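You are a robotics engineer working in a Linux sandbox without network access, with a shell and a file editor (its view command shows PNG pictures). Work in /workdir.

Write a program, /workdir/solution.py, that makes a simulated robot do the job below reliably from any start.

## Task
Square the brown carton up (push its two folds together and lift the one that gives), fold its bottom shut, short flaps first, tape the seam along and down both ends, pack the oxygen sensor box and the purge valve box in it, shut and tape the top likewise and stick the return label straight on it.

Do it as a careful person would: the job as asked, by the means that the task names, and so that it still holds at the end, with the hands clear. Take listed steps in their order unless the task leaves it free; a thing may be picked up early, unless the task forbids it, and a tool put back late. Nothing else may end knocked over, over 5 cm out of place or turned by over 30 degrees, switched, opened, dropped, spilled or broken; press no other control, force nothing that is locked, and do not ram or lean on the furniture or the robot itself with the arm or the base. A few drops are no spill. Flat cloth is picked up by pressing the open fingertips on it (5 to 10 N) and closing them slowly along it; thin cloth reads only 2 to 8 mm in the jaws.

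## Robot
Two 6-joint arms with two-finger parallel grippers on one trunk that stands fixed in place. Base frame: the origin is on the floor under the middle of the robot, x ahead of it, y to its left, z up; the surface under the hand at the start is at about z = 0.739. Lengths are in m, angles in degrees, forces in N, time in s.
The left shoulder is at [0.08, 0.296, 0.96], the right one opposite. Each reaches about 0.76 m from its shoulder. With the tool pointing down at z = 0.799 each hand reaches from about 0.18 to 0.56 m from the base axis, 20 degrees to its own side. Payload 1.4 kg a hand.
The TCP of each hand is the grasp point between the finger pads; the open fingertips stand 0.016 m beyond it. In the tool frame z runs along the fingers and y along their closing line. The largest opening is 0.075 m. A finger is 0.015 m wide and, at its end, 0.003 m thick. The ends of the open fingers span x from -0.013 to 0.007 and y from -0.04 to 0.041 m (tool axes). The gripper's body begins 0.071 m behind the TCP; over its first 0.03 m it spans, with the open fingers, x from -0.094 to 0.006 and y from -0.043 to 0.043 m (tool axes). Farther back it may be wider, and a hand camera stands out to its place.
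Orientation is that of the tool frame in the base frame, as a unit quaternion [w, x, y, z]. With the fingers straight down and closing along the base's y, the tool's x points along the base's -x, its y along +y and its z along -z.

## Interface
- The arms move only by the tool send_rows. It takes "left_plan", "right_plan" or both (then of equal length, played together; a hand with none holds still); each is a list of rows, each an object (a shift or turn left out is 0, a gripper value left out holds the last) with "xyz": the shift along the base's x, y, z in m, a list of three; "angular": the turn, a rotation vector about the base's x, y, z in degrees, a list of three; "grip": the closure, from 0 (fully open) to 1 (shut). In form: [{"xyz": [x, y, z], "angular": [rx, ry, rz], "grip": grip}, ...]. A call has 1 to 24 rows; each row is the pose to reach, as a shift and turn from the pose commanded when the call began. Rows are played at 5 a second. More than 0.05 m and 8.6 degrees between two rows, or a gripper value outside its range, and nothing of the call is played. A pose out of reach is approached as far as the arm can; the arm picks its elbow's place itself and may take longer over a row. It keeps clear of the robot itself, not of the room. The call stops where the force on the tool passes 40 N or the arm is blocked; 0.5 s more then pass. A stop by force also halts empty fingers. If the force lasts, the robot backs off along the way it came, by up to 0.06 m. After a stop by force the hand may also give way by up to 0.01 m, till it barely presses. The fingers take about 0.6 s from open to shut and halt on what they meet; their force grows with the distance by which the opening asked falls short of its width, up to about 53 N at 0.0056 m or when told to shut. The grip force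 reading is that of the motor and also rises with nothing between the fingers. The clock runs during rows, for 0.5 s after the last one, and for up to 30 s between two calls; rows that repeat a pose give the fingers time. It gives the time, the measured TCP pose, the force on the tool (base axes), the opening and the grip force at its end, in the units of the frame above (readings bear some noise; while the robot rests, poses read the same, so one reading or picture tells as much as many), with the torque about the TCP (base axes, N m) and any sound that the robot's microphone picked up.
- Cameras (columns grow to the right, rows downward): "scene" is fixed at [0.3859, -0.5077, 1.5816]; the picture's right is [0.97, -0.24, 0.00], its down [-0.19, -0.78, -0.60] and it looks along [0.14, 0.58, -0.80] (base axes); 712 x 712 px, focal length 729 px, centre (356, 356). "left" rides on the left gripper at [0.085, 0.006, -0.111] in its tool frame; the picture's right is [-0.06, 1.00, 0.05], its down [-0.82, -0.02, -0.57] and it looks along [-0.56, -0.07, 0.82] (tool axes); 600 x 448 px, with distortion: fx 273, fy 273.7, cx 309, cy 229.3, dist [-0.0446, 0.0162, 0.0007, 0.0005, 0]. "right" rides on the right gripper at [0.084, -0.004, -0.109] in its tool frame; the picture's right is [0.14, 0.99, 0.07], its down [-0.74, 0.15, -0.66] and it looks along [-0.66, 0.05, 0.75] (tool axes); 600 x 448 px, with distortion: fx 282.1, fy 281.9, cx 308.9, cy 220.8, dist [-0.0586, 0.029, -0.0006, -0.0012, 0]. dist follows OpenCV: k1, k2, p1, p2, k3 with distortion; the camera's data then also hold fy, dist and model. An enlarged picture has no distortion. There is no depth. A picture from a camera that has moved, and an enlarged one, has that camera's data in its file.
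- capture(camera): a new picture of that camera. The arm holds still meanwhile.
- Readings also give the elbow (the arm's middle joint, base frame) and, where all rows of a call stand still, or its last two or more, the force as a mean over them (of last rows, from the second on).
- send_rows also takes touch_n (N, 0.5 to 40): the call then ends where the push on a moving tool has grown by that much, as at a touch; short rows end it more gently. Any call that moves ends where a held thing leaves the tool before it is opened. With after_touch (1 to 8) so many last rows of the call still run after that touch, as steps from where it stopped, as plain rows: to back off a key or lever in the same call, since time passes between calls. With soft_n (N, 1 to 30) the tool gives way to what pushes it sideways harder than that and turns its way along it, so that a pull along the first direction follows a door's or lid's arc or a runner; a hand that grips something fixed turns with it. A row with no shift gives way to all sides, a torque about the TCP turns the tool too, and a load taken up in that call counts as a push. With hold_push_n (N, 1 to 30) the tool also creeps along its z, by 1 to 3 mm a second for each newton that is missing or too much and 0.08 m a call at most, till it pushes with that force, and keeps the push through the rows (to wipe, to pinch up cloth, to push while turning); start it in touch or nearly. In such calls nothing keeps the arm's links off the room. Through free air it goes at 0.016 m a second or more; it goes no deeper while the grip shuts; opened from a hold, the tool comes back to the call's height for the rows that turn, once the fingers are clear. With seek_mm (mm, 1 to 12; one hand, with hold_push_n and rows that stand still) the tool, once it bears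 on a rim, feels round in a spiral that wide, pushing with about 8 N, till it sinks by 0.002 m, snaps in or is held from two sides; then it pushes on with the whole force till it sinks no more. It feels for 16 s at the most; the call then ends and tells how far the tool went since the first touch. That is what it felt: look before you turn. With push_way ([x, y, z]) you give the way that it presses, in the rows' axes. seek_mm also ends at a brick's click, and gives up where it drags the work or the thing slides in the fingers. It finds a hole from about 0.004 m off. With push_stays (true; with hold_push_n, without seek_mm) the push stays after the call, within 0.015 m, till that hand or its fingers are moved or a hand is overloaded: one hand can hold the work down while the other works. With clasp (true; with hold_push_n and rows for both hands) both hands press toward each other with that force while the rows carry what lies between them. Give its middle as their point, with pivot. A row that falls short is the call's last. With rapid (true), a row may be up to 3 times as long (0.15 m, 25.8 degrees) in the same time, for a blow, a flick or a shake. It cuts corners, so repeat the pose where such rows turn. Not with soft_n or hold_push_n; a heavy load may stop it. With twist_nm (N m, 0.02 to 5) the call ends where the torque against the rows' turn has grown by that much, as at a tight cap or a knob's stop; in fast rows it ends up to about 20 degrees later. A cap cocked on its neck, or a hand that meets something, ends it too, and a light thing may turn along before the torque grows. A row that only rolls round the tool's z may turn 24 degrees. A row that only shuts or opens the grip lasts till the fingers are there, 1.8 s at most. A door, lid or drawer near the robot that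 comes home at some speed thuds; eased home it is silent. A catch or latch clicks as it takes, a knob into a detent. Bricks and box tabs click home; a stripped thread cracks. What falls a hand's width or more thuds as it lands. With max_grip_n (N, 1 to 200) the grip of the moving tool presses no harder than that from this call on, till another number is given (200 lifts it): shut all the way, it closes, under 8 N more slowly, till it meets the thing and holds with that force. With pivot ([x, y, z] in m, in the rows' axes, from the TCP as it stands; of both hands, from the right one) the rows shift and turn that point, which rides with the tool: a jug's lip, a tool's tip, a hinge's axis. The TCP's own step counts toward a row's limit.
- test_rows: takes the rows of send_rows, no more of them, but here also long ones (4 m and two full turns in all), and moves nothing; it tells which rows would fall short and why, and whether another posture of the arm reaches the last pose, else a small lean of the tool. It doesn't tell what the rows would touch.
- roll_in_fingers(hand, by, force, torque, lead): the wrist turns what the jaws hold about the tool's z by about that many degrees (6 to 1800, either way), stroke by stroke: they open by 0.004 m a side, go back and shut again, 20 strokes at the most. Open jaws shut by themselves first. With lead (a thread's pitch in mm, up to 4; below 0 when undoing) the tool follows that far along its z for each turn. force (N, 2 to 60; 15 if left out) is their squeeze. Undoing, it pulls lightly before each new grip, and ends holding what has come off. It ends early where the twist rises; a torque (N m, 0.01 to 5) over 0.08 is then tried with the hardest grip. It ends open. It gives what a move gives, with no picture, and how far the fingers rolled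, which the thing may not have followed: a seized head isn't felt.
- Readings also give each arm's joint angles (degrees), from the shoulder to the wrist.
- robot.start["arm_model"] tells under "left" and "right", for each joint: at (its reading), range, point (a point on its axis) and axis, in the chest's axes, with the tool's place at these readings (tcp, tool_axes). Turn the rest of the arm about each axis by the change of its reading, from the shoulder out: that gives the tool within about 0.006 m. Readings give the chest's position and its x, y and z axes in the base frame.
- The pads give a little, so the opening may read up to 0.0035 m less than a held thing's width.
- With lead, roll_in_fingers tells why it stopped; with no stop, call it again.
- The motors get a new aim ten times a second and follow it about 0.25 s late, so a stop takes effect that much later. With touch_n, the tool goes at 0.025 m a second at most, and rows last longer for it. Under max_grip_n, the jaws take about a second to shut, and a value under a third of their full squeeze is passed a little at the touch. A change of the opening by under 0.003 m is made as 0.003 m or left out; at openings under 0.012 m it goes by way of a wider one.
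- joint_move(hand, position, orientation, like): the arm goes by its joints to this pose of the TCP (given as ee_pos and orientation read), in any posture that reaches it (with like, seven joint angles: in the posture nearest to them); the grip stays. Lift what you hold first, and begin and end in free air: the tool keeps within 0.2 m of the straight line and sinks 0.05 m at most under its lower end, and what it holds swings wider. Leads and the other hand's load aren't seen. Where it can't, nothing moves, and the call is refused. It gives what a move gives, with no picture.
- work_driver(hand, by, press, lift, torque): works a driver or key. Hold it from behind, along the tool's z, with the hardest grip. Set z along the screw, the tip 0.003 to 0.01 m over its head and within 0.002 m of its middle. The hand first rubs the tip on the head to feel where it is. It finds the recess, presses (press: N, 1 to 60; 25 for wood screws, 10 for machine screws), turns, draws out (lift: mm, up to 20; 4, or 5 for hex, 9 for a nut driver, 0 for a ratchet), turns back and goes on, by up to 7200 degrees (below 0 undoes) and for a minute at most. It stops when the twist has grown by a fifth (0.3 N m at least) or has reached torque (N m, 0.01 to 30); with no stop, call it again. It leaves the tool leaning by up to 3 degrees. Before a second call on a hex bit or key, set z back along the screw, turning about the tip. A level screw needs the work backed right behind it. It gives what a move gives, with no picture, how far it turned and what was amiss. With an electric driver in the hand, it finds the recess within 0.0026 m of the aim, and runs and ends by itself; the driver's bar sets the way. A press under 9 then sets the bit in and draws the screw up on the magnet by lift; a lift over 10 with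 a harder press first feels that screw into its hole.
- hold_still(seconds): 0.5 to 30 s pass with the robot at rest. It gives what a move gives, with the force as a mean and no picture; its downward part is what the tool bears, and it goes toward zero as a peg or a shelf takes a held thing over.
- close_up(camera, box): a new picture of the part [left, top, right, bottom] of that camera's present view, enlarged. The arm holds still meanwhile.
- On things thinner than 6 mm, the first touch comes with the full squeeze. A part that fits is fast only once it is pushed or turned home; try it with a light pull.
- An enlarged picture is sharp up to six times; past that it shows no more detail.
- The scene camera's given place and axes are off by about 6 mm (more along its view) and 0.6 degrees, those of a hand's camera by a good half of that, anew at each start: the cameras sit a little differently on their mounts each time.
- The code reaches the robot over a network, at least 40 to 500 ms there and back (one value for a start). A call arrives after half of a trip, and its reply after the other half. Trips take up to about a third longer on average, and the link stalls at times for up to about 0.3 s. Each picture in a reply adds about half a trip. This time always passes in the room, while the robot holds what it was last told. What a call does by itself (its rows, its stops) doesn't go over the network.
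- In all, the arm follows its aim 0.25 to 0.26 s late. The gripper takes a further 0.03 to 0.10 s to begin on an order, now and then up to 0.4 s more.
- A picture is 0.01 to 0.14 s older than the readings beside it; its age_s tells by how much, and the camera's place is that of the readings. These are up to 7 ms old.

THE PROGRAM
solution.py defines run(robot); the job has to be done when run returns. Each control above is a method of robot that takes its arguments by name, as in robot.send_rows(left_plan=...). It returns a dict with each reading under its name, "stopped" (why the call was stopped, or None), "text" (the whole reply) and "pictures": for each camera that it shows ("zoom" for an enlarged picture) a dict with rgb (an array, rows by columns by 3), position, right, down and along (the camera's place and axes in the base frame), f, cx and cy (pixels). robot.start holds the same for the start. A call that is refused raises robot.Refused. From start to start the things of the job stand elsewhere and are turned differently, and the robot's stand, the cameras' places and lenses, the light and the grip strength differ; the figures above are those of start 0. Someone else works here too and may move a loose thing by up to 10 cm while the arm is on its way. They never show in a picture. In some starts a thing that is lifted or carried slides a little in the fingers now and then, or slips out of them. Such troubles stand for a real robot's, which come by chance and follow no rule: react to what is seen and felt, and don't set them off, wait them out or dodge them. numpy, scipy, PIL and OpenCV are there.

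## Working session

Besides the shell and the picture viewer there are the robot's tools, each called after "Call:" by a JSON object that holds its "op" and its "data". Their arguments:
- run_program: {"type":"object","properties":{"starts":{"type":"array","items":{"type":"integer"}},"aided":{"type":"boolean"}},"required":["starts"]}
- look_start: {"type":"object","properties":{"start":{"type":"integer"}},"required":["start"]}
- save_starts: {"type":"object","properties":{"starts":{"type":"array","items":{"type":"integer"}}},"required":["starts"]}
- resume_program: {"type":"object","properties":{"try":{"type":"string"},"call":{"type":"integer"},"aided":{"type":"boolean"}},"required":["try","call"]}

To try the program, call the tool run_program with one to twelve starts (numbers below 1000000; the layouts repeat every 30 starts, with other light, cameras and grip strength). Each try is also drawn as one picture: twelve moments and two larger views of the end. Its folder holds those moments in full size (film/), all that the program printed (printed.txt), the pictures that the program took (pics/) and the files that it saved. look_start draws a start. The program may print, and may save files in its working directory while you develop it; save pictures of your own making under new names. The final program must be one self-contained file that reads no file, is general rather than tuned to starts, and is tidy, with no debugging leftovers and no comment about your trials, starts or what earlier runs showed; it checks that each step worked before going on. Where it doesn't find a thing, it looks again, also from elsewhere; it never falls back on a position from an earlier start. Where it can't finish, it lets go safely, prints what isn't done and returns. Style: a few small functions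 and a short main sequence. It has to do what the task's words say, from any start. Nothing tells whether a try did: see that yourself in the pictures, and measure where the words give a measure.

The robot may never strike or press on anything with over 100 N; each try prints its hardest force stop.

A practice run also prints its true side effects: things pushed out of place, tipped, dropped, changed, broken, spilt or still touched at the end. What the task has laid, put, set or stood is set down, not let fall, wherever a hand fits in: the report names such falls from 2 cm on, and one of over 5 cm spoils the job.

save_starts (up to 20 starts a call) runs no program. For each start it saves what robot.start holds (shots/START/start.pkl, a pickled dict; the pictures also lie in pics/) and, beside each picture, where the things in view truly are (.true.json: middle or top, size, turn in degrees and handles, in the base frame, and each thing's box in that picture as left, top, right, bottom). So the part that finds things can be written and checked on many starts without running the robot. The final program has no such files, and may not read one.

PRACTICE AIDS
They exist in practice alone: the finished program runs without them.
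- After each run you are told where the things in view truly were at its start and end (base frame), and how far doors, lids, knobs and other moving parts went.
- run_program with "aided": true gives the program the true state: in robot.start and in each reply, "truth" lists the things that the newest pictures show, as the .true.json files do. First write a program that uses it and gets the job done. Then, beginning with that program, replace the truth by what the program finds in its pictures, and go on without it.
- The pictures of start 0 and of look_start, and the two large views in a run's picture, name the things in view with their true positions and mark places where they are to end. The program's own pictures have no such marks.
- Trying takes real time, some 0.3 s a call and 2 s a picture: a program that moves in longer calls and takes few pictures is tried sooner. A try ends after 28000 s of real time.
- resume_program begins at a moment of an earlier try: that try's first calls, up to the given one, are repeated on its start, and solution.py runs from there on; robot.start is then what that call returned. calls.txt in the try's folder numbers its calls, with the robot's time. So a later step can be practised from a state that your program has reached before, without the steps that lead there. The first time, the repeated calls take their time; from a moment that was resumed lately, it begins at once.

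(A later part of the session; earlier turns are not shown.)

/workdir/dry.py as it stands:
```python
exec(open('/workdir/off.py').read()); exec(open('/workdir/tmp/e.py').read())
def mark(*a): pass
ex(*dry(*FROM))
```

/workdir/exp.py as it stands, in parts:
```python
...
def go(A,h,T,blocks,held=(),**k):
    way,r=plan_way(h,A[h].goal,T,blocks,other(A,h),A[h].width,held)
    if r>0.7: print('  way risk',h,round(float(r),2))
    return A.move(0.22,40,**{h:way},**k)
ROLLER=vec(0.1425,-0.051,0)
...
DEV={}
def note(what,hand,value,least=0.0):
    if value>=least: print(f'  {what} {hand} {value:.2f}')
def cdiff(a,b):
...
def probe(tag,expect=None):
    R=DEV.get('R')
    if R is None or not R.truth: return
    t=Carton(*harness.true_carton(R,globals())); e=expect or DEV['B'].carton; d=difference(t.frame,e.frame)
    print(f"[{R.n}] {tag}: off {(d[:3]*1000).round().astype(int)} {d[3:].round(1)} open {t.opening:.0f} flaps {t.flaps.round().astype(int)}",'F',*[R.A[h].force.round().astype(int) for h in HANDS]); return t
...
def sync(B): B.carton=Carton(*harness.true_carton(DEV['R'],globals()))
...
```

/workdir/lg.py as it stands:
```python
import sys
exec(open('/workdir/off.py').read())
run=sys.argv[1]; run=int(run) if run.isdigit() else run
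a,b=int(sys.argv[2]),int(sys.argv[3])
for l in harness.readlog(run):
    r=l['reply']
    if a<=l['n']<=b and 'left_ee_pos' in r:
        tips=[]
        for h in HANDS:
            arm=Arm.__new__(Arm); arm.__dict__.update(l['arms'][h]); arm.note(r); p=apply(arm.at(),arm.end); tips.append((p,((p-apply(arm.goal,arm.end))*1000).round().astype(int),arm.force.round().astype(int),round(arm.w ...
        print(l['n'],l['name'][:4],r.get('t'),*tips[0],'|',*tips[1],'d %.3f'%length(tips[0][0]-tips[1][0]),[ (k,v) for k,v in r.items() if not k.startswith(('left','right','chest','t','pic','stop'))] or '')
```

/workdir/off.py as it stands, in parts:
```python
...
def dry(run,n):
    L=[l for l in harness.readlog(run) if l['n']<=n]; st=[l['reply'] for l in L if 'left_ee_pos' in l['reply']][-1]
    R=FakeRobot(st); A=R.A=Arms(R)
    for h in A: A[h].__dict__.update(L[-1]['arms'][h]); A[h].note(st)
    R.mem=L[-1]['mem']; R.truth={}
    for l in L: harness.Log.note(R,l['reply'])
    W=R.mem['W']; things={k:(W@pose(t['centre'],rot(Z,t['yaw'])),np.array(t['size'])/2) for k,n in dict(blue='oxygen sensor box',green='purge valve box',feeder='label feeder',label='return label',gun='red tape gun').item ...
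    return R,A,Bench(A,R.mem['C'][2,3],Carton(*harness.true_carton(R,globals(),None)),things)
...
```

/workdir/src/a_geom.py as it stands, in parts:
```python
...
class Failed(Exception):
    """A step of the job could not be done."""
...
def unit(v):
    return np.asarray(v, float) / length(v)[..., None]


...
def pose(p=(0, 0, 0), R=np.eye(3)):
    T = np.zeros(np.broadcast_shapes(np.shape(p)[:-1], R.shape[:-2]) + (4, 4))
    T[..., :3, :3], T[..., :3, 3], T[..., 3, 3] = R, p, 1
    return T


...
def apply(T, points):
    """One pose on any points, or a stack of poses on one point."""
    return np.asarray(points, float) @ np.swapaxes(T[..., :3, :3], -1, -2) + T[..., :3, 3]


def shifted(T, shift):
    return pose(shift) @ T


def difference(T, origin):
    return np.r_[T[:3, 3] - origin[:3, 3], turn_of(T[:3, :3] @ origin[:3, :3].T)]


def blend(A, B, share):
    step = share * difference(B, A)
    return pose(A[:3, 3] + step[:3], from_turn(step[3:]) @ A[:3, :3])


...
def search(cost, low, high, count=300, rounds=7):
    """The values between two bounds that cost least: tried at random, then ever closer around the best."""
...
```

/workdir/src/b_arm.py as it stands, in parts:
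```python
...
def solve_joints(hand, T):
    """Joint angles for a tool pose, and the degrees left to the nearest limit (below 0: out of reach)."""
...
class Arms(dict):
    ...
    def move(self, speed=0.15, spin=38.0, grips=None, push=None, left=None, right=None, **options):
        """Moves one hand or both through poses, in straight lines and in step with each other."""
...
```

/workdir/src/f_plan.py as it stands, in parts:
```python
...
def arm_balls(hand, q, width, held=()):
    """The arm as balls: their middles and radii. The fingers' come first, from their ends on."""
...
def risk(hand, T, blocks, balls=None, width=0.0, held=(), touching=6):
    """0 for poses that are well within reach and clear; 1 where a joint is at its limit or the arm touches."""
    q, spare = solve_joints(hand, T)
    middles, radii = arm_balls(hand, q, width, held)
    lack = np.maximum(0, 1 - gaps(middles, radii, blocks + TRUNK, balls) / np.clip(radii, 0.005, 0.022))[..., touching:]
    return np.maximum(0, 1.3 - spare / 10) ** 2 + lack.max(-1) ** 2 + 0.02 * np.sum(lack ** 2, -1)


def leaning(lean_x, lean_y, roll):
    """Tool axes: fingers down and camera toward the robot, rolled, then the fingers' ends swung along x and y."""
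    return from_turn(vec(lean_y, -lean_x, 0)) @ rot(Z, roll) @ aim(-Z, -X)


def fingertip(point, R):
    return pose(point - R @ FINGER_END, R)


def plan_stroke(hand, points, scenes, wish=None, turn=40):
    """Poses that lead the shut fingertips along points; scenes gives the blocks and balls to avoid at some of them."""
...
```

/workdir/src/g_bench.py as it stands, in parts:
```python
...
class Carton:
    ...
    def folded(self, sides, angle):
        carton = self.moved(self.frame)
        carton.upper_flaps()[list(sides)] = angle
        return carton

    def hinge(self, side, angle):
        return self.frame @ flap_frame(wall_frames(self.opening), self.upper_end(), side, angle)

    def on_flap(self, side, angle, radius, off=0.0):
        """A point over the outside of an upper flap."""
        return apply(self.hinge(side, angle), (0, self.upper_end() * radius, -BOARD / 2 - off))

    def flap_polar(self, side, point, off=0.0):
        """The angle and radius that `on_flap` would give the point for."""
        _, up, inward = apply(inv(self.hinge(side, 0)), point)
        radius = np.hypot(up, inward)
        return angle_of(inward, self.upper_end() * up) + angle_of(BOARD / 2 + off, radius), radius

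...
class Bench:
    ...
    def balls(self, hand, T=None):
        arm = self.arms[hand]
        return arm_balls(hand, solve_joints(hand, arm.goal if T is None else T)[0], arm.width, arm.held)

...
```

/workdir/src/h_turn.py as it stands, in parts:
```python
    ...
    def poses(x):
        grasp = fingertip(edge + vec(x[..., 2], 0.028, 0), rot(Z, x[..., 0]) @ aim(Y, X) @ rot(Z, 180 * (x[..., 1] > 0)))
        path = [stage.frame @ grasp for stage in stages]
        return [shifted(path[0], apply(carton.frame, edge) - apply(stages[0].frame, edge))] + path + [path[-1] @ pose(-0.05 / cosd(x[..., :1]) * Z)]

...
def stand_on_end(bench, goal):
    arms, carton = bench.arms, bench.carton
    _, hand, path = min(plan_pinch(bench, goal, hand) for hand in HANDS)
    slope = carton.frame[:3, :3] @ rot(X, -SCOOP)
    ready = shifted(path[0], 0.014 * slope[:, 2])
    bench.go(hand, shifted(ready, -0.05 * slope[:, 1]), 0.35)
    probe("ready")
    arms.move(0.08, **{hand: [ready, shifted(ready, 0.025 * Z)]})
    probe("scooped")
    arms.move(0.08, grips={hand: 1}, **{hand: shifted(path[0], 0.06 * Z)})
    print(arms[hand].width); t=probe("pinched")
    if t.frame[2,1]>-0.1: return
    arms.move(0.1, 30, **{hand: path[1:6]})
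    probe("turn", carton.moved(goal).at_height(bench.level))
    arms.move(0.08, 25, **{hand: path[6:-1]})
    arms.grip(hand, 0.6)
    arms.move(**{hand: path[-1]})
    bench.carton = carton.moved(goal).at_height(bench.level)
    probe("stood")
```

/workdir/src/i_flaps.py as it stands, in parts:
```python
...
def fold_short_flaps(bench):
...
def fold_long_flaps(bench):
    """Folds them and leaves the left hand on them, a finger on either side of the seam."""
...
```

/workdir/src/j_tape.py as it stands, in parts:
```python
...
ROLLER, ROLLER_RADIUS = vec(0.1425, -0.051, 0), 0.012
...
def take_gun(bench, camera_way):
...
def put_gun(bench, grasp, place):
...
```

View /workdir/tmp/s.png

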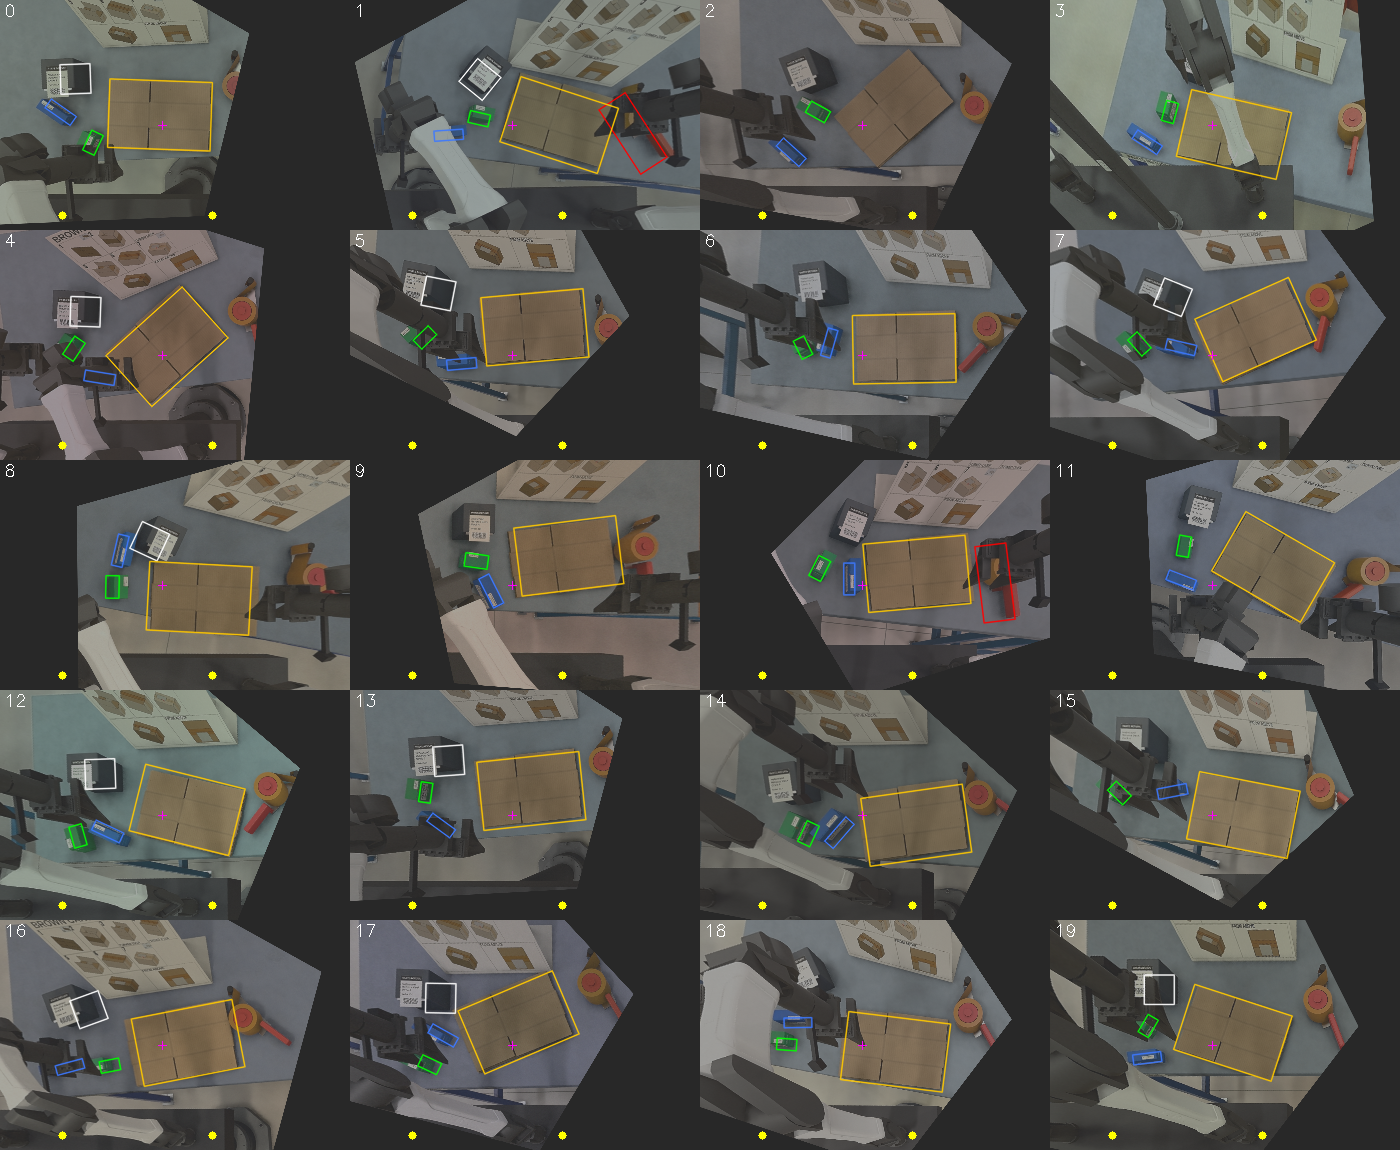

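```bash
cd /workdir && cat runs/047_start0/solution.py | tail -12; cat >> src/j_tape.py <<'E'


def hold_beside_seam(bench, strokes):
    """Presses the carton down with the left hand, out of the way of the right one at these poses."""
    arms, face = bench.arms, bench.carton.face()
    blocks, passing = bench.blocks(), [np.concatenate(part) for part in zip(*(bench.balls("right", T) for T in strokes))]

    def hold(x):
        return fingertip(apply(face, vec(x[..., 0], x[..., 1], 0.002)), leaning(*x[..., 2:].T))

    x, cost = search(lambda x: risk("left", hold(x), blocks, passing) + 0.3 * hold(x)[:, 2, 2],
                     (-0.085, 0.05, -40, -70, -120), (0, 0.065, 50, 0, 60))
    note("beside %s" % x, "left", cost + 0.3)
    arms.move(left=arms["left"].goal)
    arms.move(grips=dict(left=1), left=arms["left"].goal @ pose(-0.03 * Z))
    bench.go("left", shifted(hold(x), 0.02 * Z))
    arms.move(0.05, left=hold(x))
    press(arms, "left", -12 * Z)


def press(arms, hand, force):
    arms.move(push={hand: force}, **{hand: [arms[hand].goal] * 3})


def tape_seam(bench, grasp):
    arms, face, end = bench.arms, bench.carton.face(), LONG / 2 + BOARD + ROLLER_RADIUS

    def gun(along, up, raised):
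        return face @ pose((along, 0, up), rot(X, 90) @ rot(Z, -raised)) @ pose(-ROLLER) @ grasp

    def roll(push_along, push_up, *places):
        arms.move(0.05, push=dict(right=face[:3, :3] @ (push_along, 0, push_up)),
                  right=[gun(*place) for place in places] or [arms["right"].goal] * 2)
        probe_tape()

    bench.go("right", gun(end + 0.02, -0.06, 100))
    roll(0, 0, (end, -0.06, 100))
    roll(-5, 0)
    roll(-5, 0.6, (end, -0.008, 100))
    roll(-1, 0.3)
    roll(-0.3, 0, (end - 0.002, 0.004, 95), (end - 0.012, 0.014, 90), (end - 0.024, 0.014, 85))
    roll(0, -6)
    roll(-0.5, -6, (0.06, ROLLER_RADIUS, 80))
    rest = ((0, ROLLER_RADIUS, 80), (0.024 - end, ROLLER_RADIUS, 75), (-end, -0.012, 35), (-end, -0.06, 35), (-end, -0.06, 60))
    hold_beside_seam(bench, [gun(*place) for place in rest])
    roll(-0.5, -6, *rest[:2])
    roll(0, -0.5)
    roll(0, 0, (0.01 - end, ROLLER_RADIUS, 55), (-0.002 - end, 0.002, 40), rest[2])
    roll(5, 0)
    roll(5, -0.5, rest[3])
    return roll, gun
E
cat >> exp.py <<'E'
def probe_tape():
    if 'R' not in DEV: return
    R=DEV['R']; A=R.A; F=DEV['B'].carton.face()
    print(R.n,(1000*apply(inv(F),apply(A['right'].at(),A['right'].end))).round().astype(int),(A['right'].force@F[:3,:3]).round().astype(int),A.reply.get('heard','').replace(', ',''))
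def spot(B,x,y,a,end): return pose((x,y,B.level),rot(Z,a)@rot(X,90*end))
E
python3 - <<'E'
exec(open('/workdir/off.py').read())
R,A,B=dry('049_start0',128); print(inv(B.carton.face())@A['left'].goal)
E
cat > tmp/e.py <<'E'
def ex(R,A,B):
    real='R' in DEV
    B.gun=R.mem['W']@pose((0.543,-0.431,0.768),rot(Z,33))
    g=take_gun(B,-1); put_gun(B,g,pose((0.45,-0.48,B.gun[2,3]),rot(Z,65))); R.mem['gun']=B.gun
    stand_on_end(B,spot(B,0.44,-0.1,-60,BOTTOM))
    if real: sync(B); mark(R,'stood')
    fold_short_flaps(B)
    if real: sync(B); mark(R,'short')
    fold_long_flaps(B)
    if real: sync(B); mark(R,'long')
    roll,gun=tape_seam(B,take_gun(B,1))
    if real: probe('taped'); mark(R,'taped')
FROM=('019_start0',74)
E
sed -i 's/^    if value>=least: print/    if value>=least and not what.startswith("bend"): print/' exp.py; python3 dry.py
```

```text
import sys; sys.path.insert(0,'/workdir')
import harness,dev; harness.load(globals()); exec(open('/workdir/exp.py').read())
def run(robot):
    R,A,B=resume(robot,'019_start0',74)
    A.move(left=shifted(A['left'].goal,(-0.07,0,0.05)),right=shifted(A['right'].goal,(0,-0.05,0.1))); sync(B)
    stand_on_end(B,pose((0.42,-0.03,0.9),rot(Z,-70)@rot(X,-90))); sync(B); mark(R,'standing')
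    if B.carton.frame[2,1]>-0.99: return
    fold_short(B); sync(B); mark(R,'short')
    if B.carton.flaps[1]<80: return
    fold_long(B); sync(B); mark(R,'long')
[[-0.715  0.01   0.699 -0.011]
 [ 0.007  1.    -0.007  0.   ]
 [-0.699 -0.    -0.715  0.016]
 [ 0.     0.     0.     1.   ]]
  way right 0.00
gun width 0.0
  way right 0.00
  pinch [-41.3   0.8  -0. ] left 0.94
  pinch [ 0.1 -0.9  0. ] right 45.22
  way left 0.02
0.0Traceback (most recent call last):
  File "/workdir/dry.py", line 3, in <module>
    ex(*dry(*FROM))
    ~~^^^^^^^^^^^^^
  File "<string>", line 5, in ex
  File "/workdir/src/h_turn.py", line 87, in stand_on_end
    if t.frame[2,1]>-0.1: return
       ^^^^^^^
AttributeError: 'NoneType' object has no attribute 'frame'
```

```bash
cd /workdir && python3 - <<'E'
s=open('src/h_turn.py').read()
s=s.replace('''    print(arms[hand].width); t=probe("pinched")
    if t.frame[2,1]>-0.1: return
''','''    probe("pinched")
''')
open('src/h_turn.py','w').write(s)
s=open('tmp/e.py').read()
s=s.replace("    B.gun=R","    A.move(left=shifted(A['left'].goal,(-0.07,0,0.05)),right=shifted(A['right'].goal,(0,-0.05,0.1)))\n    if real: sync(B)\n    B.gun=R")
open('tmp/e.py','w').write(s)
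E
python3 dry.py
```

```text
  way right 0.00
gun width 0.0
  way right 0.00
  pinch [-41.3   0.8  -0. ] left 0.94
  pinch [ 0.1 -0.9  0. ] right 45.22
  way left 0.00
  fold left 1.88
  fold right 0.76
  way left 0.00
  way right 0.00
  fold left 0.88
  fold right 0.01
  way left 0.00
  way right 1.93
  way right 0.00
gun width 0.0
  way right 0.00
  beside [ -0.085   0.064   3.526 -45.77  -41.881] left 0.09
  way left 0.00
```

Call:
{"op": "resume_program", "data": {"try": "019_start0", "call": 74, "aided": true}}

```text
start 0: the program ran to its end; ended at 285 s after 87 calls; force stops 0; side effects: ship gun is still touched; picture: runs/055_start0/film.png
truly, at the start (base frame, m): brown carton middle [0.465, -0.003, 0.741], turned -92.0 degrees; oxygen sensor box middle [0.473, 0.309, 0.757], turned 55.0 degrees; brown carton inside top [0.42, -0.001, 0.827], turned -92.0 degrees; purge valve box middle [0.351, 0.18, 0.76], turned -25.0 degrees; return label middle [0.58, 0.249, 0.814], turned -88.0 degrees; brown carton front bottom flap middle [0.371, 0.001, 0.741], turned to 0.0 degrees (shut 90.0, open 0.0); brown carton left bottom flap middle [0.376, 0.036, 0.748], turned to 0.0 degrees (shut 90.0, open 0.0); brown carton back bottom flap middle [0.364, -0.168, 0.751], turned to 0.0 degrees (shut 90.0, open 0.0); brown carton right bottom flap middle [0.366, -0.204, 0.744], turned to -0.0 degrees (shut 90.0, open 0.0); brown carton left wall middle [0.466, 0.033, 0.748], turned to 2.0 degrees (shut 90.0, open 0.0); brown carton back wall middle [0.458, -0.172, 0.751], turned to 178.0 degrees (shut 90.0, open 0.0); brown carton right wall middle [0.456, -0.208, 0.744], turned to 2.0 degrees (shut 90.0, open 0.0); brown carton left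 top flap middle [0.556, 0.029, 0.748], turned to 0.0 degrees (shut 90.0, open 0.0); brown carton front top flap middle [0.558, -0.006, 0.741], turned to 0.0 degrees (shut 90.0, open 0.0); brown carton back top flap middle [0.551, -0.176, 0.751], turned to 0.0 degrees (shut 90.0, open 0.0); label feeder middle [0.606, 0.25, 0.776], turned -88.0 degrees
truly, at the end (base frame, m): brown carton middle [0.249, -0.141, 0.875], turned -50.0 degrees; oxygen sensor box middle [0.473, 0.309, 0.757], turned 55.0 degrees; brown carton inside top [0.315, -0.086, 0.92], turned -50.0 degrees; purge valve box middle [0.357, 0.227, 0.76], turned -2.0 degrees; return label middle [0.58, 0.249, 0.814], turned -88.0 degrees; brown carton back wall middle [0.385, -0.034, 0.876], turned to 91.3 degrees (shut 90.0, open 0.0); red tape gun middle [0.258, 0.017, 0.995], turned -64.0 degrees; brown carton back bottom flap middle [0.376, -0.04, 0.968], turned to 14.2 degrees (shut 90.0, open 0.0); brown carton back top flap middle [0.386, -0.033, 0.782], turned to -1.1 degrees (shut 90.0, open 0.0); brown carton left bottom flap middle [0.265, -0.026, 0.91], turned to 106.8 degrees (shut 90.0, open 0.0); brown carton right bottom flap middle [0.367, -0.148, 0.926], turned to 85.4 degrees (shut 90.0, open 0.0); brown carton right wall middle [0.394, -0.181, 0.876], turned to 88.7 degrees (shut 90.0, open 0.0); brown carton front bottom flap middle [0.27, -0.124, 0.959], turned to 39.9 degrees (shut 90.0, open 0.0); brown carton right top flap middle [0.394, -0.181, 0.786], turned to -0.0 degrees (shut 90.0, open 0.0); brown carton front top flap middle [0.25, -0.141, 0.782], turned to 1.2 degrees (shut 90.0, open 0.0); label feeder middle [0.606, 0.25, 0.776], turned -88.0 degrees
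truly, parts that move: brown carton front bottom flap turns from 90 (shut) to 0 (open) degrees: 0 at the start, -4.7 to 90.3 on the way, 39.9 at the end; brown carton left bottom flap turns from 90 (shut) to 0 (open) degrees: 0 at the start, 0 to 159.1 on the way, 106.8 at the end; brown carton back bottom flap turns from 90 (shut) to 0 (open) degrees: 0 at the start, -5.3 to 34.3 on the way, 14.2 at the end; brown carton right bottom flap turns from 90 (shut) to 0 (open) degrees: -0 at the start, -1.3 to 159.9 on the way, 85.4 at the end; brown carton left wall turns from 90 (shut) to 0 (open) degrees: 2 at the start, 2 to 89.6 on the way, 88.7 at the end; brown carton back wall turns from 90 (shut) to 0 (open) degrees: 178 at the start, 88.2 to 178 on the way, 91.3 at the end; brown carton right wall turns from 90 (shut) to 0 (open) degrees: 2 at the start, 2 to 91.8 on the way, 88.7 at the end; brown carton left top flap turns from 90 (shut) to 0 (open) degrees: 0 at the start, 0 to 3.1 on the way, 2.8 at the end
gun width 0.0219
  pinch [-41.2   1.   -0. ] left 0.98
  pinch [ 0.  -0.8  0. ] right 45.26
[90] ready: off [ 3 -2  0] [ 0.1 -0.   1.1] open 91 flaps [ 1 -1 -1  1  1  0 -1 10] F [2 1 3] [-1  0 -1]
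[92] scooped: off [-1  0  3] [0.2 1.7 0.8] open 91 flaps [ 1 -1 -1  1  1  0 -1 10] F [ 1 -2 -3] [-1  1 -2]
[94] pinched: off [-17   1  24] [ 1.3 12.4  1. ] open 91 flaps [ 1 -1 -5  1  2  0 -1 10] F [ 1  0 -4] [-1  1 -2]
[96] turn: off [-73 -34  44] [ 18.5 -27.7  -0.8] open 90 flaps [ 1 -1 -2  1  1  0 -1  3] F [-3  6 -4] [ 0  0 -1]
[100] stood: off [ 0  6 -1] [ 0.1  0.  -0. ] open 84 flaps [ 1 -1  0  1  1  0  0  3] F [ 2 -1  0] [-1  0 -2]
MARK stood 102
  fold left 1.94
[115] bent: off [2 1 0] [-0.1 -0.  -0.2] open 88 flaps [ -2 160  -2 159   1   0   1   3] F [-2  3  1] [0 2 2]
[117] short: off [2 1 0] [-0.1 -0.1 -0.2] open 88 flaps [-2 86 -2 86  1  0  1  3] F [ 2 -3  2] [ 5 -2  2]
MARK short 119
  fold left 1.05
  way right 2.00
[129] long: off [-29 -14   0] [-0.   0.   0.4] open 88 flaps [90 90 17 90  2  0 -3  3] F [4 1 4] [-3 -2  7]
[134] held: off [-78 -44   0] [-0.   0.1  4.7] open 88 flaps [45 88 23 89  2  0 -4  3] F [ 3  1 10] [0 1 0]
MARK long 136
gun width 0.0219
143 [139   2 -56] [ 3  1 -4] 
144 [138   1 -57] [ 7  1 -3] 
145 [137   0  -7] [ 5 -1 -5] 
146 [137   0  -7] [ 1 -1 -6] 
147 [108   0  15] [ 1  2 -3] 
148 [103 -10   3] [-2 -1 -2] 
149 [ 40 -30 -26] [ 2  3 -2] 
  beside [ -0.085   0.065 -30.194 -52.127 -18.689] left 0.62
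155 [-101  -36  -31] [ 1 -2 -6] 
156 [-112   -3    3] [ 2 -1 -5] 
157 [-134    1   -7] [ 2 -1 -2] 
158 [-97 -18   1] [ 2 -1 -4] 
159 [-92 -22 -45] [-1  0 -1] 
[160] taped: off [-49  57   0] [ 0.  -0.3  6.2] open 89 flaps [ 40  85  14 107   1   0  -1   3] F [0 1 1] [-1  0 -1]
MARK taped 161
```

View /workdir/runs/055_start0/film.png

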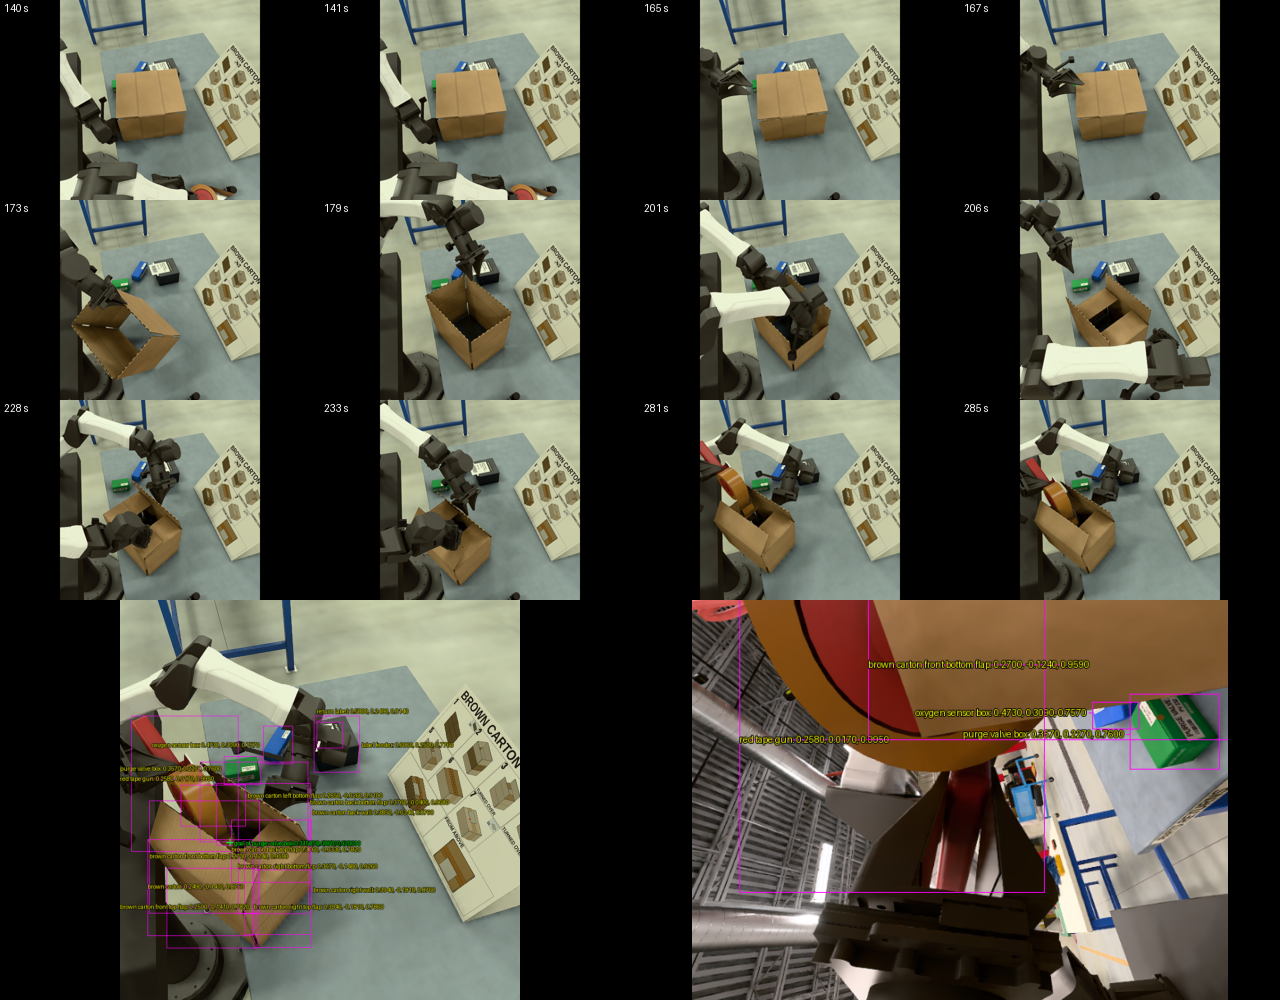

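```bash
cd /workdir && python3 lg.py 55 119 129; python3 lg.py 49 111 122; python3 lg.py 55 102 115
```

```text
119 hold 206.8 [0.343 0.067 1.015] [ 0 -1  0] [ 2 -1  1] 0.0 | [ 0.518 -0.254  0.997] [-19   3 -17] [ 3 -1  1] 0.0 d 0.367 
120 send 211.7 [ 0.54  -0.04   0.983] [-1  0  2] [-8  3 -2] 0.0 | [ 0.518 -0.254  0.997] [-19   3 -17] [ 2 -1  2] 0.0 d 0.215 
121 send 217.7 [ 0.541 -0.04   0.983] [-1  0  2] [-5  2 -1] 0.0 | [ 0.331 -0.083  1.159] [-11  64 178] [2 0 2] 0.0 d 0.277 
122 send 220.7 [ 0.541 -0.04   0.983] [-1  0  2] [-5  2 -2] 0.0 | [ 0.343 -0.147  0.982] [1 0 1] [1 0 2] 0.0 d 0.225 
123 send 221.9 [ 0.525 -0.049  0.987] [0 1 1] [-8  2 -2] 0.0 | [ 0.358 -0.138  0.984] [-1 -1 -2] [-2  1 -2] 0.0 d 0.188 
124 send 222.9 [ 0.508 -0.058  0.986] [-7 -2  1] [-1  4  0] 0.0 | [ 0.374 -0.133  0.989] [ 6 -1  4] [-6 -3 -1] 0.0 d 0.153 
125 send 224.2 [ 0.502 -0.062  0.985] [8 6 5] [4 5 3] 0.0 | [ 0.392 -0.122  0.978] [ 2 -3 -1] [-7 -4  2] 0.0 d 0.126 
126 send 225.3 [ 0.492 -0.07   0.971] [9 4 0] [7 2 5] 0.0 | [ 0.402 -0.116  0.967] [ 1 -3 -4] [-4 -2  4] 0.0 d 0.102 
127 send 226.4 [ 0.494 -0.068  0.951] [21 12 -7] [10  2  8] 0.0 | [ 0.407 -0.112  0.946] [ -3  -4 -12] [-4 -3  4] 0.0 d 0.098 
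128 send 227.6 [ 0.489 -0.07   0.931] [23 14 -8] [4 1 4] 0.0 | [ 0.408 -0.107  0.924] [-10  -3 -15] [-3 -2  7] 0.0 d 0.089 
111 hold 191.9 [0.339 0.153 1.015] [0 0 1] [ 1  0 -1] 0.0 | [ 0.484 -0.198  1.014] [-1 -1  0] [-3  2 -2] 0.0 d 0.380 
113 send 195.4 [0.517 0.019 0.981] [-1  0  1] [-4  1 -2] 0.0 | [ 0.484 -0.198  1.014] [-1 -1  0] [-3  1 -2] 0.0 d 0.222 
114 send 201.2 [0.517 0.019 0.982] [-1  0  1] [-4  0 -1] 0.0 | [ 0.306 -0.06   0.979] [-1  0 -2] [-1 -2 -2] 0.0 d 0.226 
115 send 202.4 [0.501 0.012 0.987] [0 0 1] [1 0 0] 0.0 | [ 0.324 -0.052  0.985] [-1  0 -1] [-1 -1  0] 0.0 d 0.188 
116 send 203.5 [0.483 0.007 0.984] [-7 -1 -1] [5 4 1] 0.0 | [ 0.342 -0.046  0.993] [7 2 7] [-7 -3 -1] 0.0 d 0.150 
117 send 204.8 [0.478 0.004 0.981] [11  6  2] [4 4 2] 0.0 | [ 0.352 -0.042  0.971] [-6 -3 -8] [-8 -3  3] 0.0 d 0.134 
118 send 205.8 [ 0.465 -0.002  0.974] [8 4 3] [7 2 6] 0.0 | [ 0.362 -0.037  0.962] [-6 -3 -9] [-4 -1  6] 0.0 d 0.109 
119 send 207.0 [ 0.45  -0.008  0.957] [ 4  2 -2] [7 0 5] 0.0 | [ 0.373 -0.033  0.948] [ -6  -3 -11] [-4  0  7] 0.0 d 0.082 
120 send 208.2 [ 0.442 -0.012  0.936] [ 5  2 -1] [6 0 7] 0.0 | [ 0.38  -0.03   0.924] [ -7  -4 -13] [-2 -2  7] 0.0 d 0.065 
122 send 210.0 [ 0.424 -0.013  0.927] [-3  1 -4] [ 4 -1  6] 0.0 | [ 0.381 -0.03   0.925] [ -7  -4 -13] [0 0 6] 0.0 d 0.047 
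102 hold 180.5 [ 0.488 -0.012  1.032] [-1  0  1] [ 2 -2  2] 0.03 | [ 0.447 -0.532  0.83 ] [ 1 -1  2] [-2  1 -2] 0.053 d 0.560 
103 send 185.0 [0.37  0.035 0.978] [1 0 1] [ 1 -1  0] 0.0 | [ 0.447 -0.532  0.83 ] [ 1 -1  2] [-1  0 -2] 0.053 d 0.592 
104 send 188.9 [0.37  0.035 0.978] [1 0 1] [ 2 -1  0] 0.0 | [ 0.511 -0.224  0.976] [-1  0 -1] [ 7 -2  1] 0.0 d 0.295 
105 send 190.0 [0.376 0.019 0.98 ] [ 0  1 -3] [-3  2 -2] 0.0 | [ 0.504 -0.207  0.984] [0 0 2] [-3  1 -2] 0.0 d 0.259 
106 send 191.1 [0.381 0.005 0.984] [ 0 -2  2] [-1  3  1] 0.0 | [ 0.497 -0.193  0.982] [-2  3  0] [ 0 -2 -1] 0.0 d 0.229 
107 send 192.3 [ 0.389 -0.008  0.971] [-1  5 -6] [-4  6  2] 0.0 | [ 0.494 -0.182  0.975] [ 5 -6 -1] [ 0 -5  1] 0.0 d 0.203 
108 send 193.4 [ 0.394 -0.019  0.964] [-2  6 -4] [-3  6  4] 0.0 | [ 0.493 -0.175  0.964] [  9 -12  -4] [ 5 -6  4] 0.0 d 0.185 
109 send 194.7 [ 0.398 -0.028  0.954] [-2  7 -4] [-4  6  5] 0.0 | [ 0.488 -0.165  0.956] [  8 -10  -1] [ 6 -7  4] 0.0 d 0.164 
110 send 195.8 [ 0.404 -0.035  0.943] [ 0  8 -2] [-4  6  5] 0.0 | [ 0.484 -0.157  0.943] [  8 -11  -1] [-2 -3  3] 0.0 d 0.146 
111 send 196.8 [ 0.404 -0.039  0.913] [ -2   8 -13] [-1  3  4] 0.0 | [ 0.481 -0.153  0.923] [  6 -11  -4] [ 2 -1  5] 0.0 d 0.138 
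112 send 198.1 [ 0.401 -0.038  0.89 ] [-3  5 -7] [0 0 3] 0.0 | [ 0.478 -0.152  0.899] [ 2 -7  1] [2 1 4] 0.0 d 0.138 
113 send 199.3 [ 0.397 -0.026  0.872] [-1  5 -3] [-3  1  1] 0.0 | [ 0.484 -0.164  0.877] [ 3 -7  2] [0 0 4] 0.0 d 0.163 
114 send 200.6 [ 0.392 -0.015  0.863] [ 1 -2  3] [-2  3  1] 0.0 | [ 0.491 -0.178  0.864] [ 2 -2  5] [0 2 2] 0.0 d 0.191 
```

```bash
cd /workdir && cp src/i_flaps.py tmp/i_flaps_old.py && cat > src/i_flaps.py <<'E'


# --------------------------------------------------------- folding the flaps

PUSH_RADIUS, BRACE_RADIUS, PUSH_OFF = 0.066, 0.038, 0.005


def side_toward(carton, way):
    return max(range(4), key=lambda side: unit(carton.on_flap(side, 0, 0) - carton.frame[:3, 3]) @ way)


class Fold:
    """One hand's way over the outside of the flap that lies `outward` from the carton's middle."""

    def __init__(self, bench, hand, outward, last, torque, ending=None):
        self.arm, self.carton, self.torque = bench.arms[hand], bench.carton, torque
        self.side, self.angles = side_toward(self.carton, outward), np.arange(0, last + 1, 18)
        knots = sorted({*range(0, len(self.angles), 2), len(self.angles) - 1})

        def wish(T, k):
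            middles, radii = arm_balls(hand, solve_joints(hand, T)[0], 0.0)
            own_half = np.min(((middles - self.carton.frame[:3, 3]) @ outward - radii)[..., :44], -1)
            return np.maximum(0, 1 - own_half / 0.012) ** 2 + (ending(T) if ending and k == knots[-1] else 0)

        scenes = {k: (bench.blocks(self.carton.folded((self.side, self.side - 2), self.angles[k])),) for k in knots}
        points = [self.carton.on_flap(self.side, a, PUSH_RADIUS if a else BRACE_RADIUS, PUSH_OFF) for a in self.angles]
        self.path, cost = plan_stroke(hand, points, scenes, wish)
        note("fold", hand, cost, 0.6)

    def place(self, angle, radius=PUSH_RADIUS, off=PUSH_OFF):
        step = np.clip(angle / 18, 0, len(self.path) - 1.001)
        lean = blend(self.path[int(step)], self.path[int(step) + 1], step % 1)[:3, :3]
        return fingertip(self.carton.on_flap(self.side, angle, radius, off), lean)

    def push(self, angle, radius=PUSH_RADIUS):
        return self.torque / radius * self.carton.hinge(self.side, angle)[:3, 2]

    def reached(self):
        return self.carton.flap_polar(self.side, apply(self.arm.at(), FINGER_END), PUSH_OFF)


def bend(arms, folds, target, radius=PUSH_RADIUS, down=0.0, against=1.0):
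    """Bends flaps as hard as their creases turn out to need; a hand with no flap bears against the push."""
    first, first_radius = np.mean([fold.reached() for fold in folds], axis=0)
    reached = np.array([first])
    for _ in range(20):
        angle = min(target, reached.min() + (10 if reached.min() < 8 else 20))
        now = np.interp(angle, (first, max(target, first + 1)), (PUSH_RADIUS, radius))
        goals = {fold.arm.hand: fold.place(angle, now) for fold in folds}
        pushes = {fold.arm.hand: fold.push(angle, now) for fold in folds}
        for hand in set(HANDS) - set(goals):
            goals[hand], pushes[hand] = arms[hand].goal, -against * pushes[OTHER[hand]] * (1, 1, 0) - down * Z
        arms.move(0.05, push=pushes, **goals)
        reached, radii = np.transpose([fold.reached() for fold in folds])
        for fold, got in zip(folds, reached):
            fold.torque = max(0.1, fold.torque + 2.2 * now ** 2 * (angle - got))
        note("bend %.0f %s %s %s" % (angle, reached.round(), radii.round(3), [(1000 * difference(a.at(), a.goal)[:3]).round() for a in arms.values()]), "", folds[0].torque)
        if reached.min() > target - 4:
            return
        if max(fold.torque for fold in folds) > 0.95 or radii.max() > FLAP + 0.01:
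            break
    raise Failed("a flap did not fold")


def fold_braced(bench, first, second, target, radius):
    """Folds the first flap while the other hand bears against the second one, too low down to bend it."""
    arms, one, two = bench.arms, first.arm.hand, second.arm.hand
    bench.go(one, first.place(0, off=0.025), 1)
    bench.go(two, second.place(0, BRACE_RADIUS, 0.025), 1)
    arms.move(0.06, **{one: first.place(0), two: second.place(0, BRACE_RADIUS)})
    bend(arms, [first], target, radius)
    probe("first")


def fold_short_flaps(bench):
    """Bends them far in, so that they spring back to about level."""
    arms, along = bench.arms, bench.carton.face()[:3, 0]
    left, right = (Fold(bench, hand, -SIDE[hand] * along, 162, 0.27) for hand in HANDS)
    fold_braced(bench, right, left, 82, BRACE_RADIUS)
    arms.move(0.08, left=[left.place(0, off=0.01), left.place(0)])
    bend(arms, [left], 85, down=right.torque / BRACE_RADIUS, against=0.6)
    probe("second")
    arms.move(0.05, push=dict(right=right.push(85)), right=right.place(85))
    bend(arms, [left, right], 163)
    probe("bent")
    arms.move(0.1, **{fold.arm.hand: [fold.place(angle) for angle in (130, 100, 70, 40)] for fold in (left, right)})
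    bench.carton = bench.carton.folded((LEFT, RIGHT), 90)
    probe("short")


def fold_long_flaps(bench):
    """Folds them and leaves the left hand on them, a finger on either side of the seam."""
    arms, face = bench.arms, bench.carton.face()

    def hold(across, tilt):
        return face @ fingertip(vec(0, across, PUSH_OFF), rot(X, -tilt) @ aim(X - Z, -X))

    left = Fold(bench, "left", face[:3, 1], 90, 0.45, lambda T: np.sum((T - hold(0.02, 20))[:, :3, :3] ** 2, (1, 2)))
    holding = arm_balls("left", solve_joints("left", hold(0, 0))[0], 0.03)
    right = Fold(bench, "right", -face[:3, 1], 90, 0.45, lambda T: risk("right", T, [], holding))
    fold_braced(bench, left, right, 90, PUSH_RADIUS)
    right.torque, force = left.torque, left.torque / PUSH_RADIUS
    arms.move(0.08, push=dict(left=-2 * force * Z), left=hold(0.02, 20), right=[right.place(0, off=0.01), right.place(0)])
    bend(arms, [right], 90, down=2 * force, against=0.6)
    bench.carton = bench.carton.folded(range(4), 90)
    probe("long")
    arms.move(0.03, push=dict(left=-force * Z), left=hold(0.016, 8))
    arms.move(0.08, push=dict(left=-force * Z), grips=dict(left=0.6), left=hold(0, 8))
    arms.move(0.02, 15, push=dict(left=-1.7 * force * Z), left=hold(0, 0), right=right.place(90))
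    arms.move(right=right.place(90) @ pose(-0.06 * Z))
    probe("held")
E
sed -i 's/ and not what.startswith("bend"): print/ and not what.startswith(QUIET): print/; s/^DEV={}/DEV={}; QUIET=("bend",)/' exp.py
cat > tmp/e.py <<'E'
QUIET=()
def ex(R,A,B):
    real='R' in DEV; B.gun=R.mem['gun']; B.things['gun']=(B.gun,vec(0.154, 0.063, 0.029))
    fold_short_flaps(B)
    if real: sync(B); mark(R,'short')
    fold_long_flaps(B)
    if real: sync(B); mark(R,'long')
FROM=('055_start0',102)
E
python3 dry.py
```

```text
  fold left 1.95
  fold right 0.89
  way right 0.00
  way left 0.00
  fold left 0.07
  fold right 0.00
  way left 0.00
  way right 0.00
```

Call:
{"op": "resume_program", "data": {"try": "055_start0", "call": 102, "aided": true}}

```text
start 0: the program crashed; ended at 210 s after 22 calls; force stops 0; side effects: ship carton back bottom is still touched; ship carton front bottom is still touched; picture: runs/056_start0/film.png
truly, at the start (base frame, m): brown carton middle [0.465, -0.003, 0.741], turned -92.0 degrees; oxygen sensor box middle [0.473, 0.309, 0.757], turned 55.0 degrees; brown carton inside top [0.42, -0.001, 0.827], turned -92.0 degrees; purge valve box middle [0.351, 0.18, 0.76], turned -25.0 degrees; return label middle [0.58, 0.249, 0.814], turned -88.0 degrees; brown carton front bottom flap middle [0.371, 0.001, 0.741], turned to 0.0 degrees (shut 90.0, open 0.0); brown carton left bottom flap middle [0.376, 0.036, 0.748], turned to 0.0 degrees (shut 90.0, open 0.0); brown carton back bottom flap middle [0.364, -0.168, 0.751], turned to 0.0 degrees (shut 90.0, open 0.0); brown carton right bottom flap middle [0.366, -0.204, 0.744], turned to -0.0 degrees (shut 90.0, open 0.0); brown carton left wall middle [0.466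, 0.033, 0.748], turned to 2.0 degrees (shut 90.0, open 0.0); brown carton back wall middle [0.458, -0.172, 0.751], turned to 178.0 degrees (shut 90.0, open 0.0); brown carton right wall middle [0.456, -0.208, 0.744], turned to 2.0 degrees (shut 90.0, open 0.0); brown carton left top flap middle [0.556, 0.029, 0.748], turned to 0.0 degrees (shut 90.0, open 0.0); brown carton front top flap middle [0.558, -0.006, 0.741], turned to 0.0 degrees (shut 90.0, open 0.0); brown carton back top flap middle [0.551, -0.176, 0.751], turned to 0.0 degrees (shut 90.0, open 0.0); label feeder middle [0.606, 0.25, 0.776], turned -88.0 degrees
truly, at the end (base frame, m): brown carton middle [0.457, -0.163, 0.877], turned 36.0 degrees; oxygen sensor box middle [0.473, 0.309, 0.757], turned 55.0 degrees; return label middle [0.58, 0.249, 0.814], turned -88.0 degrees; brown carton front bottom flap middle [0.455, -0.16, 0.97], turned to 2.8 degrees (shut 90.0, open 0.0); brown carton left wall middle [0.39, -0.153, 0.876], turned to 31.4 degrees (shut 90.0, open 0.0); brown carton left bottom flap middle [0.388, -0.151, 0.966], turned to -1.2 degrees (shut 90.0, open 0.0); brown carton front top flap middle [0.458, -0.164, 0.783], turned to -0.1 degrees (shut 90.0, open 0.0); brown carton back wall middle [0.52, -0.003, 0.876], turned to 148.6 degrees (shut 90.0, open 0.0); brown carton left top flap middle [0.392, -0.154, 0.786], turned to 1.4 degrees (shut 90.0, open 0.0); brown carton back top flap middle [0.522, -0.005, 0.782], turned to 2.0 degrees (shut 90.0, open 0.0); brown carton back bottom flap middle [0.52, -0.003, 0.969], turned to 1.4 degrees (shut 90.0, open 0.0); brown carton right wall middle [0.587, -0.013, 0.876], turned to 31.4 degrees (shut 90.0, open 0.0); brown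 carton right bottom flap middle [0.587, -0.012, 0.966], turned to -1.4 degrees (shut 90.0, open 0.0); brown carton right top flap middle [0.589, -0.014, 0.786], turned to -1.4 degrees (shut 90.0, open 0.0); red tape gun middle [0.445, -0.489, 0.768], turned 64.0 degrees; label feeder middle [0.606, 0.25, 0.776], turned -88.0 degrees
truly, parts that move: brown carton front bottom flap turns from 90 (shut) to 0 (open) degrees: 0 at the start, -1.2 to 4.5 on the way, 2.8 at the end; brown carton left bottom flap turns from 90 (shut) to 0 (open) degrees: 0 at the start, -2.4 to 7.1 on the way, -1.2 at the end; brown carton back bottom flap turns from 90 (shut) to 0 (open) degrees: 0 at the start, -5.3 to 4.4 on the way, 1.4 at the end; brown carton right bottom flap turns from 90 (shut) to 0 (open) degrees: -0 at the start, -2.2 to 9.8 on the way, -1.4 at the end; brown carton left wall turns from 90 (shut) to 0 (open) degrees: 2 at the start, 2 to 84.2 on the way, 31.4 at the end; brown carton back wall turns from 90 (shut) to 0 (open) degrees: 178 at the start, 88.2 to 178 on the way, 148.6 at the end; brown carton right wall turns from 90 (shut) to 0 (open) degrees: 2 at the start, 2 to 91.8 on the way, 31.4 at the end; brown carton left top flap turns from 90 (shut) to 0 (open) degrees: 0 at the start, 0 to 2.9 on the way, 1.4 at the end
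  fold left 1.95
  fold right 0.89
  bend 9 [12.] [0.061] [array([ 4., -5.,  5.]), array([-1.,  2., -2.])]  0.25
  bend 32 [40.] [0.061] [array([ 7., -6.,  7.]), array([-6.,  9.,  1.])]  0.19
  bend 60 [82.] [0.04] [array([ 6., -6.,  7.]), array([ -6.,  -0., -16.])]  0.10
[110] first: off [-33   8   0] [-0.  -0.  26.9] open 54 flaps [-1  2 -1  2  0  0  0  3] F [0 1 1] [-4  0  0]
  bend 8 [13.] [0.069] [array([-0., -6.,  2.]), array([ -4.,   1., -14.])]  0.23
  bend 33 [35.] [0.072] [array([ 1., -5.,  4.]), array([ -4.,   1., -13.])]  0.21
  bend 55 [51.] [0.077] [array([ 2., -5., 10.]), array([ -2.,   0., -13.])]  0.25
  bend 71 [78.] [0.061] [array([-2.,  1., -9.]), array([ -2.,  -0., -13.])]  0.18
  bend 85 [93.] [0.057] [array([-3.,  7., -8.]), array([ -1.,  -2., -13.])]  0.10
[117] second: off [48  0  0] [ 0.  -0.1 78.2] open 49 flaps [-1  0  3  1  0  0  0  2] F [-4  4  1] [-1  0  0]
  bend 113 [106. 118.] [0.064 0.059] [array([6., 3., 8.]), array([ 4., -7., -2.])]  0.17
  bend 126 [112. 130.] [0.062 0.057] [array([ 7.,  1., 16.]), array([ 5., -8.,  2.])]  0.30
  bend 132 [113. 132.] [0.059 0.054] [array([ 9.,  2., 22.]), array([ 6., -8.,  8.])]  0.48
  bend 133 [116. 133.] [0.056 0.052] [array([ 7.,  4., 22.]), array([ 7., -8., 10.])]  0.64
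  bend 136 [122. 135.] [0.049 0.05 ] [array([ 5.,  9., 22.]), array([ 9., -8., 13.])]  0.77
[124] STOPPED stopped in row 1 (left hand): the arm was blocked (forearm on something outside); the commanded pose is now the measured one
  bend 142 [-160.  128.] [0.095 0.05 ] [array([-1.,  3., -1.]), array([ 0., -1., -0.])]  3.67
Traceback (most recent call last):
  File "solution.py", line 4, in run
    ex(*resume(robot,*FROM))
    ~~^^^^^^^^^^^^^^^^^^^^^^
  File "<string>", line 4, in ex
  File "/workdir/src/i_flaps.py", line 84, in fold_short_flaps
    bend(arms, [left, right], 163)
    ~~~~^^^^^^^^^^^^^^^^^^^^^^^^^^
  File "/workdir/src/i_flaps.py", line 62, in bend
    raise Failed("a flap did not fold")
<run_path>.Failed: a flap did not fold
```

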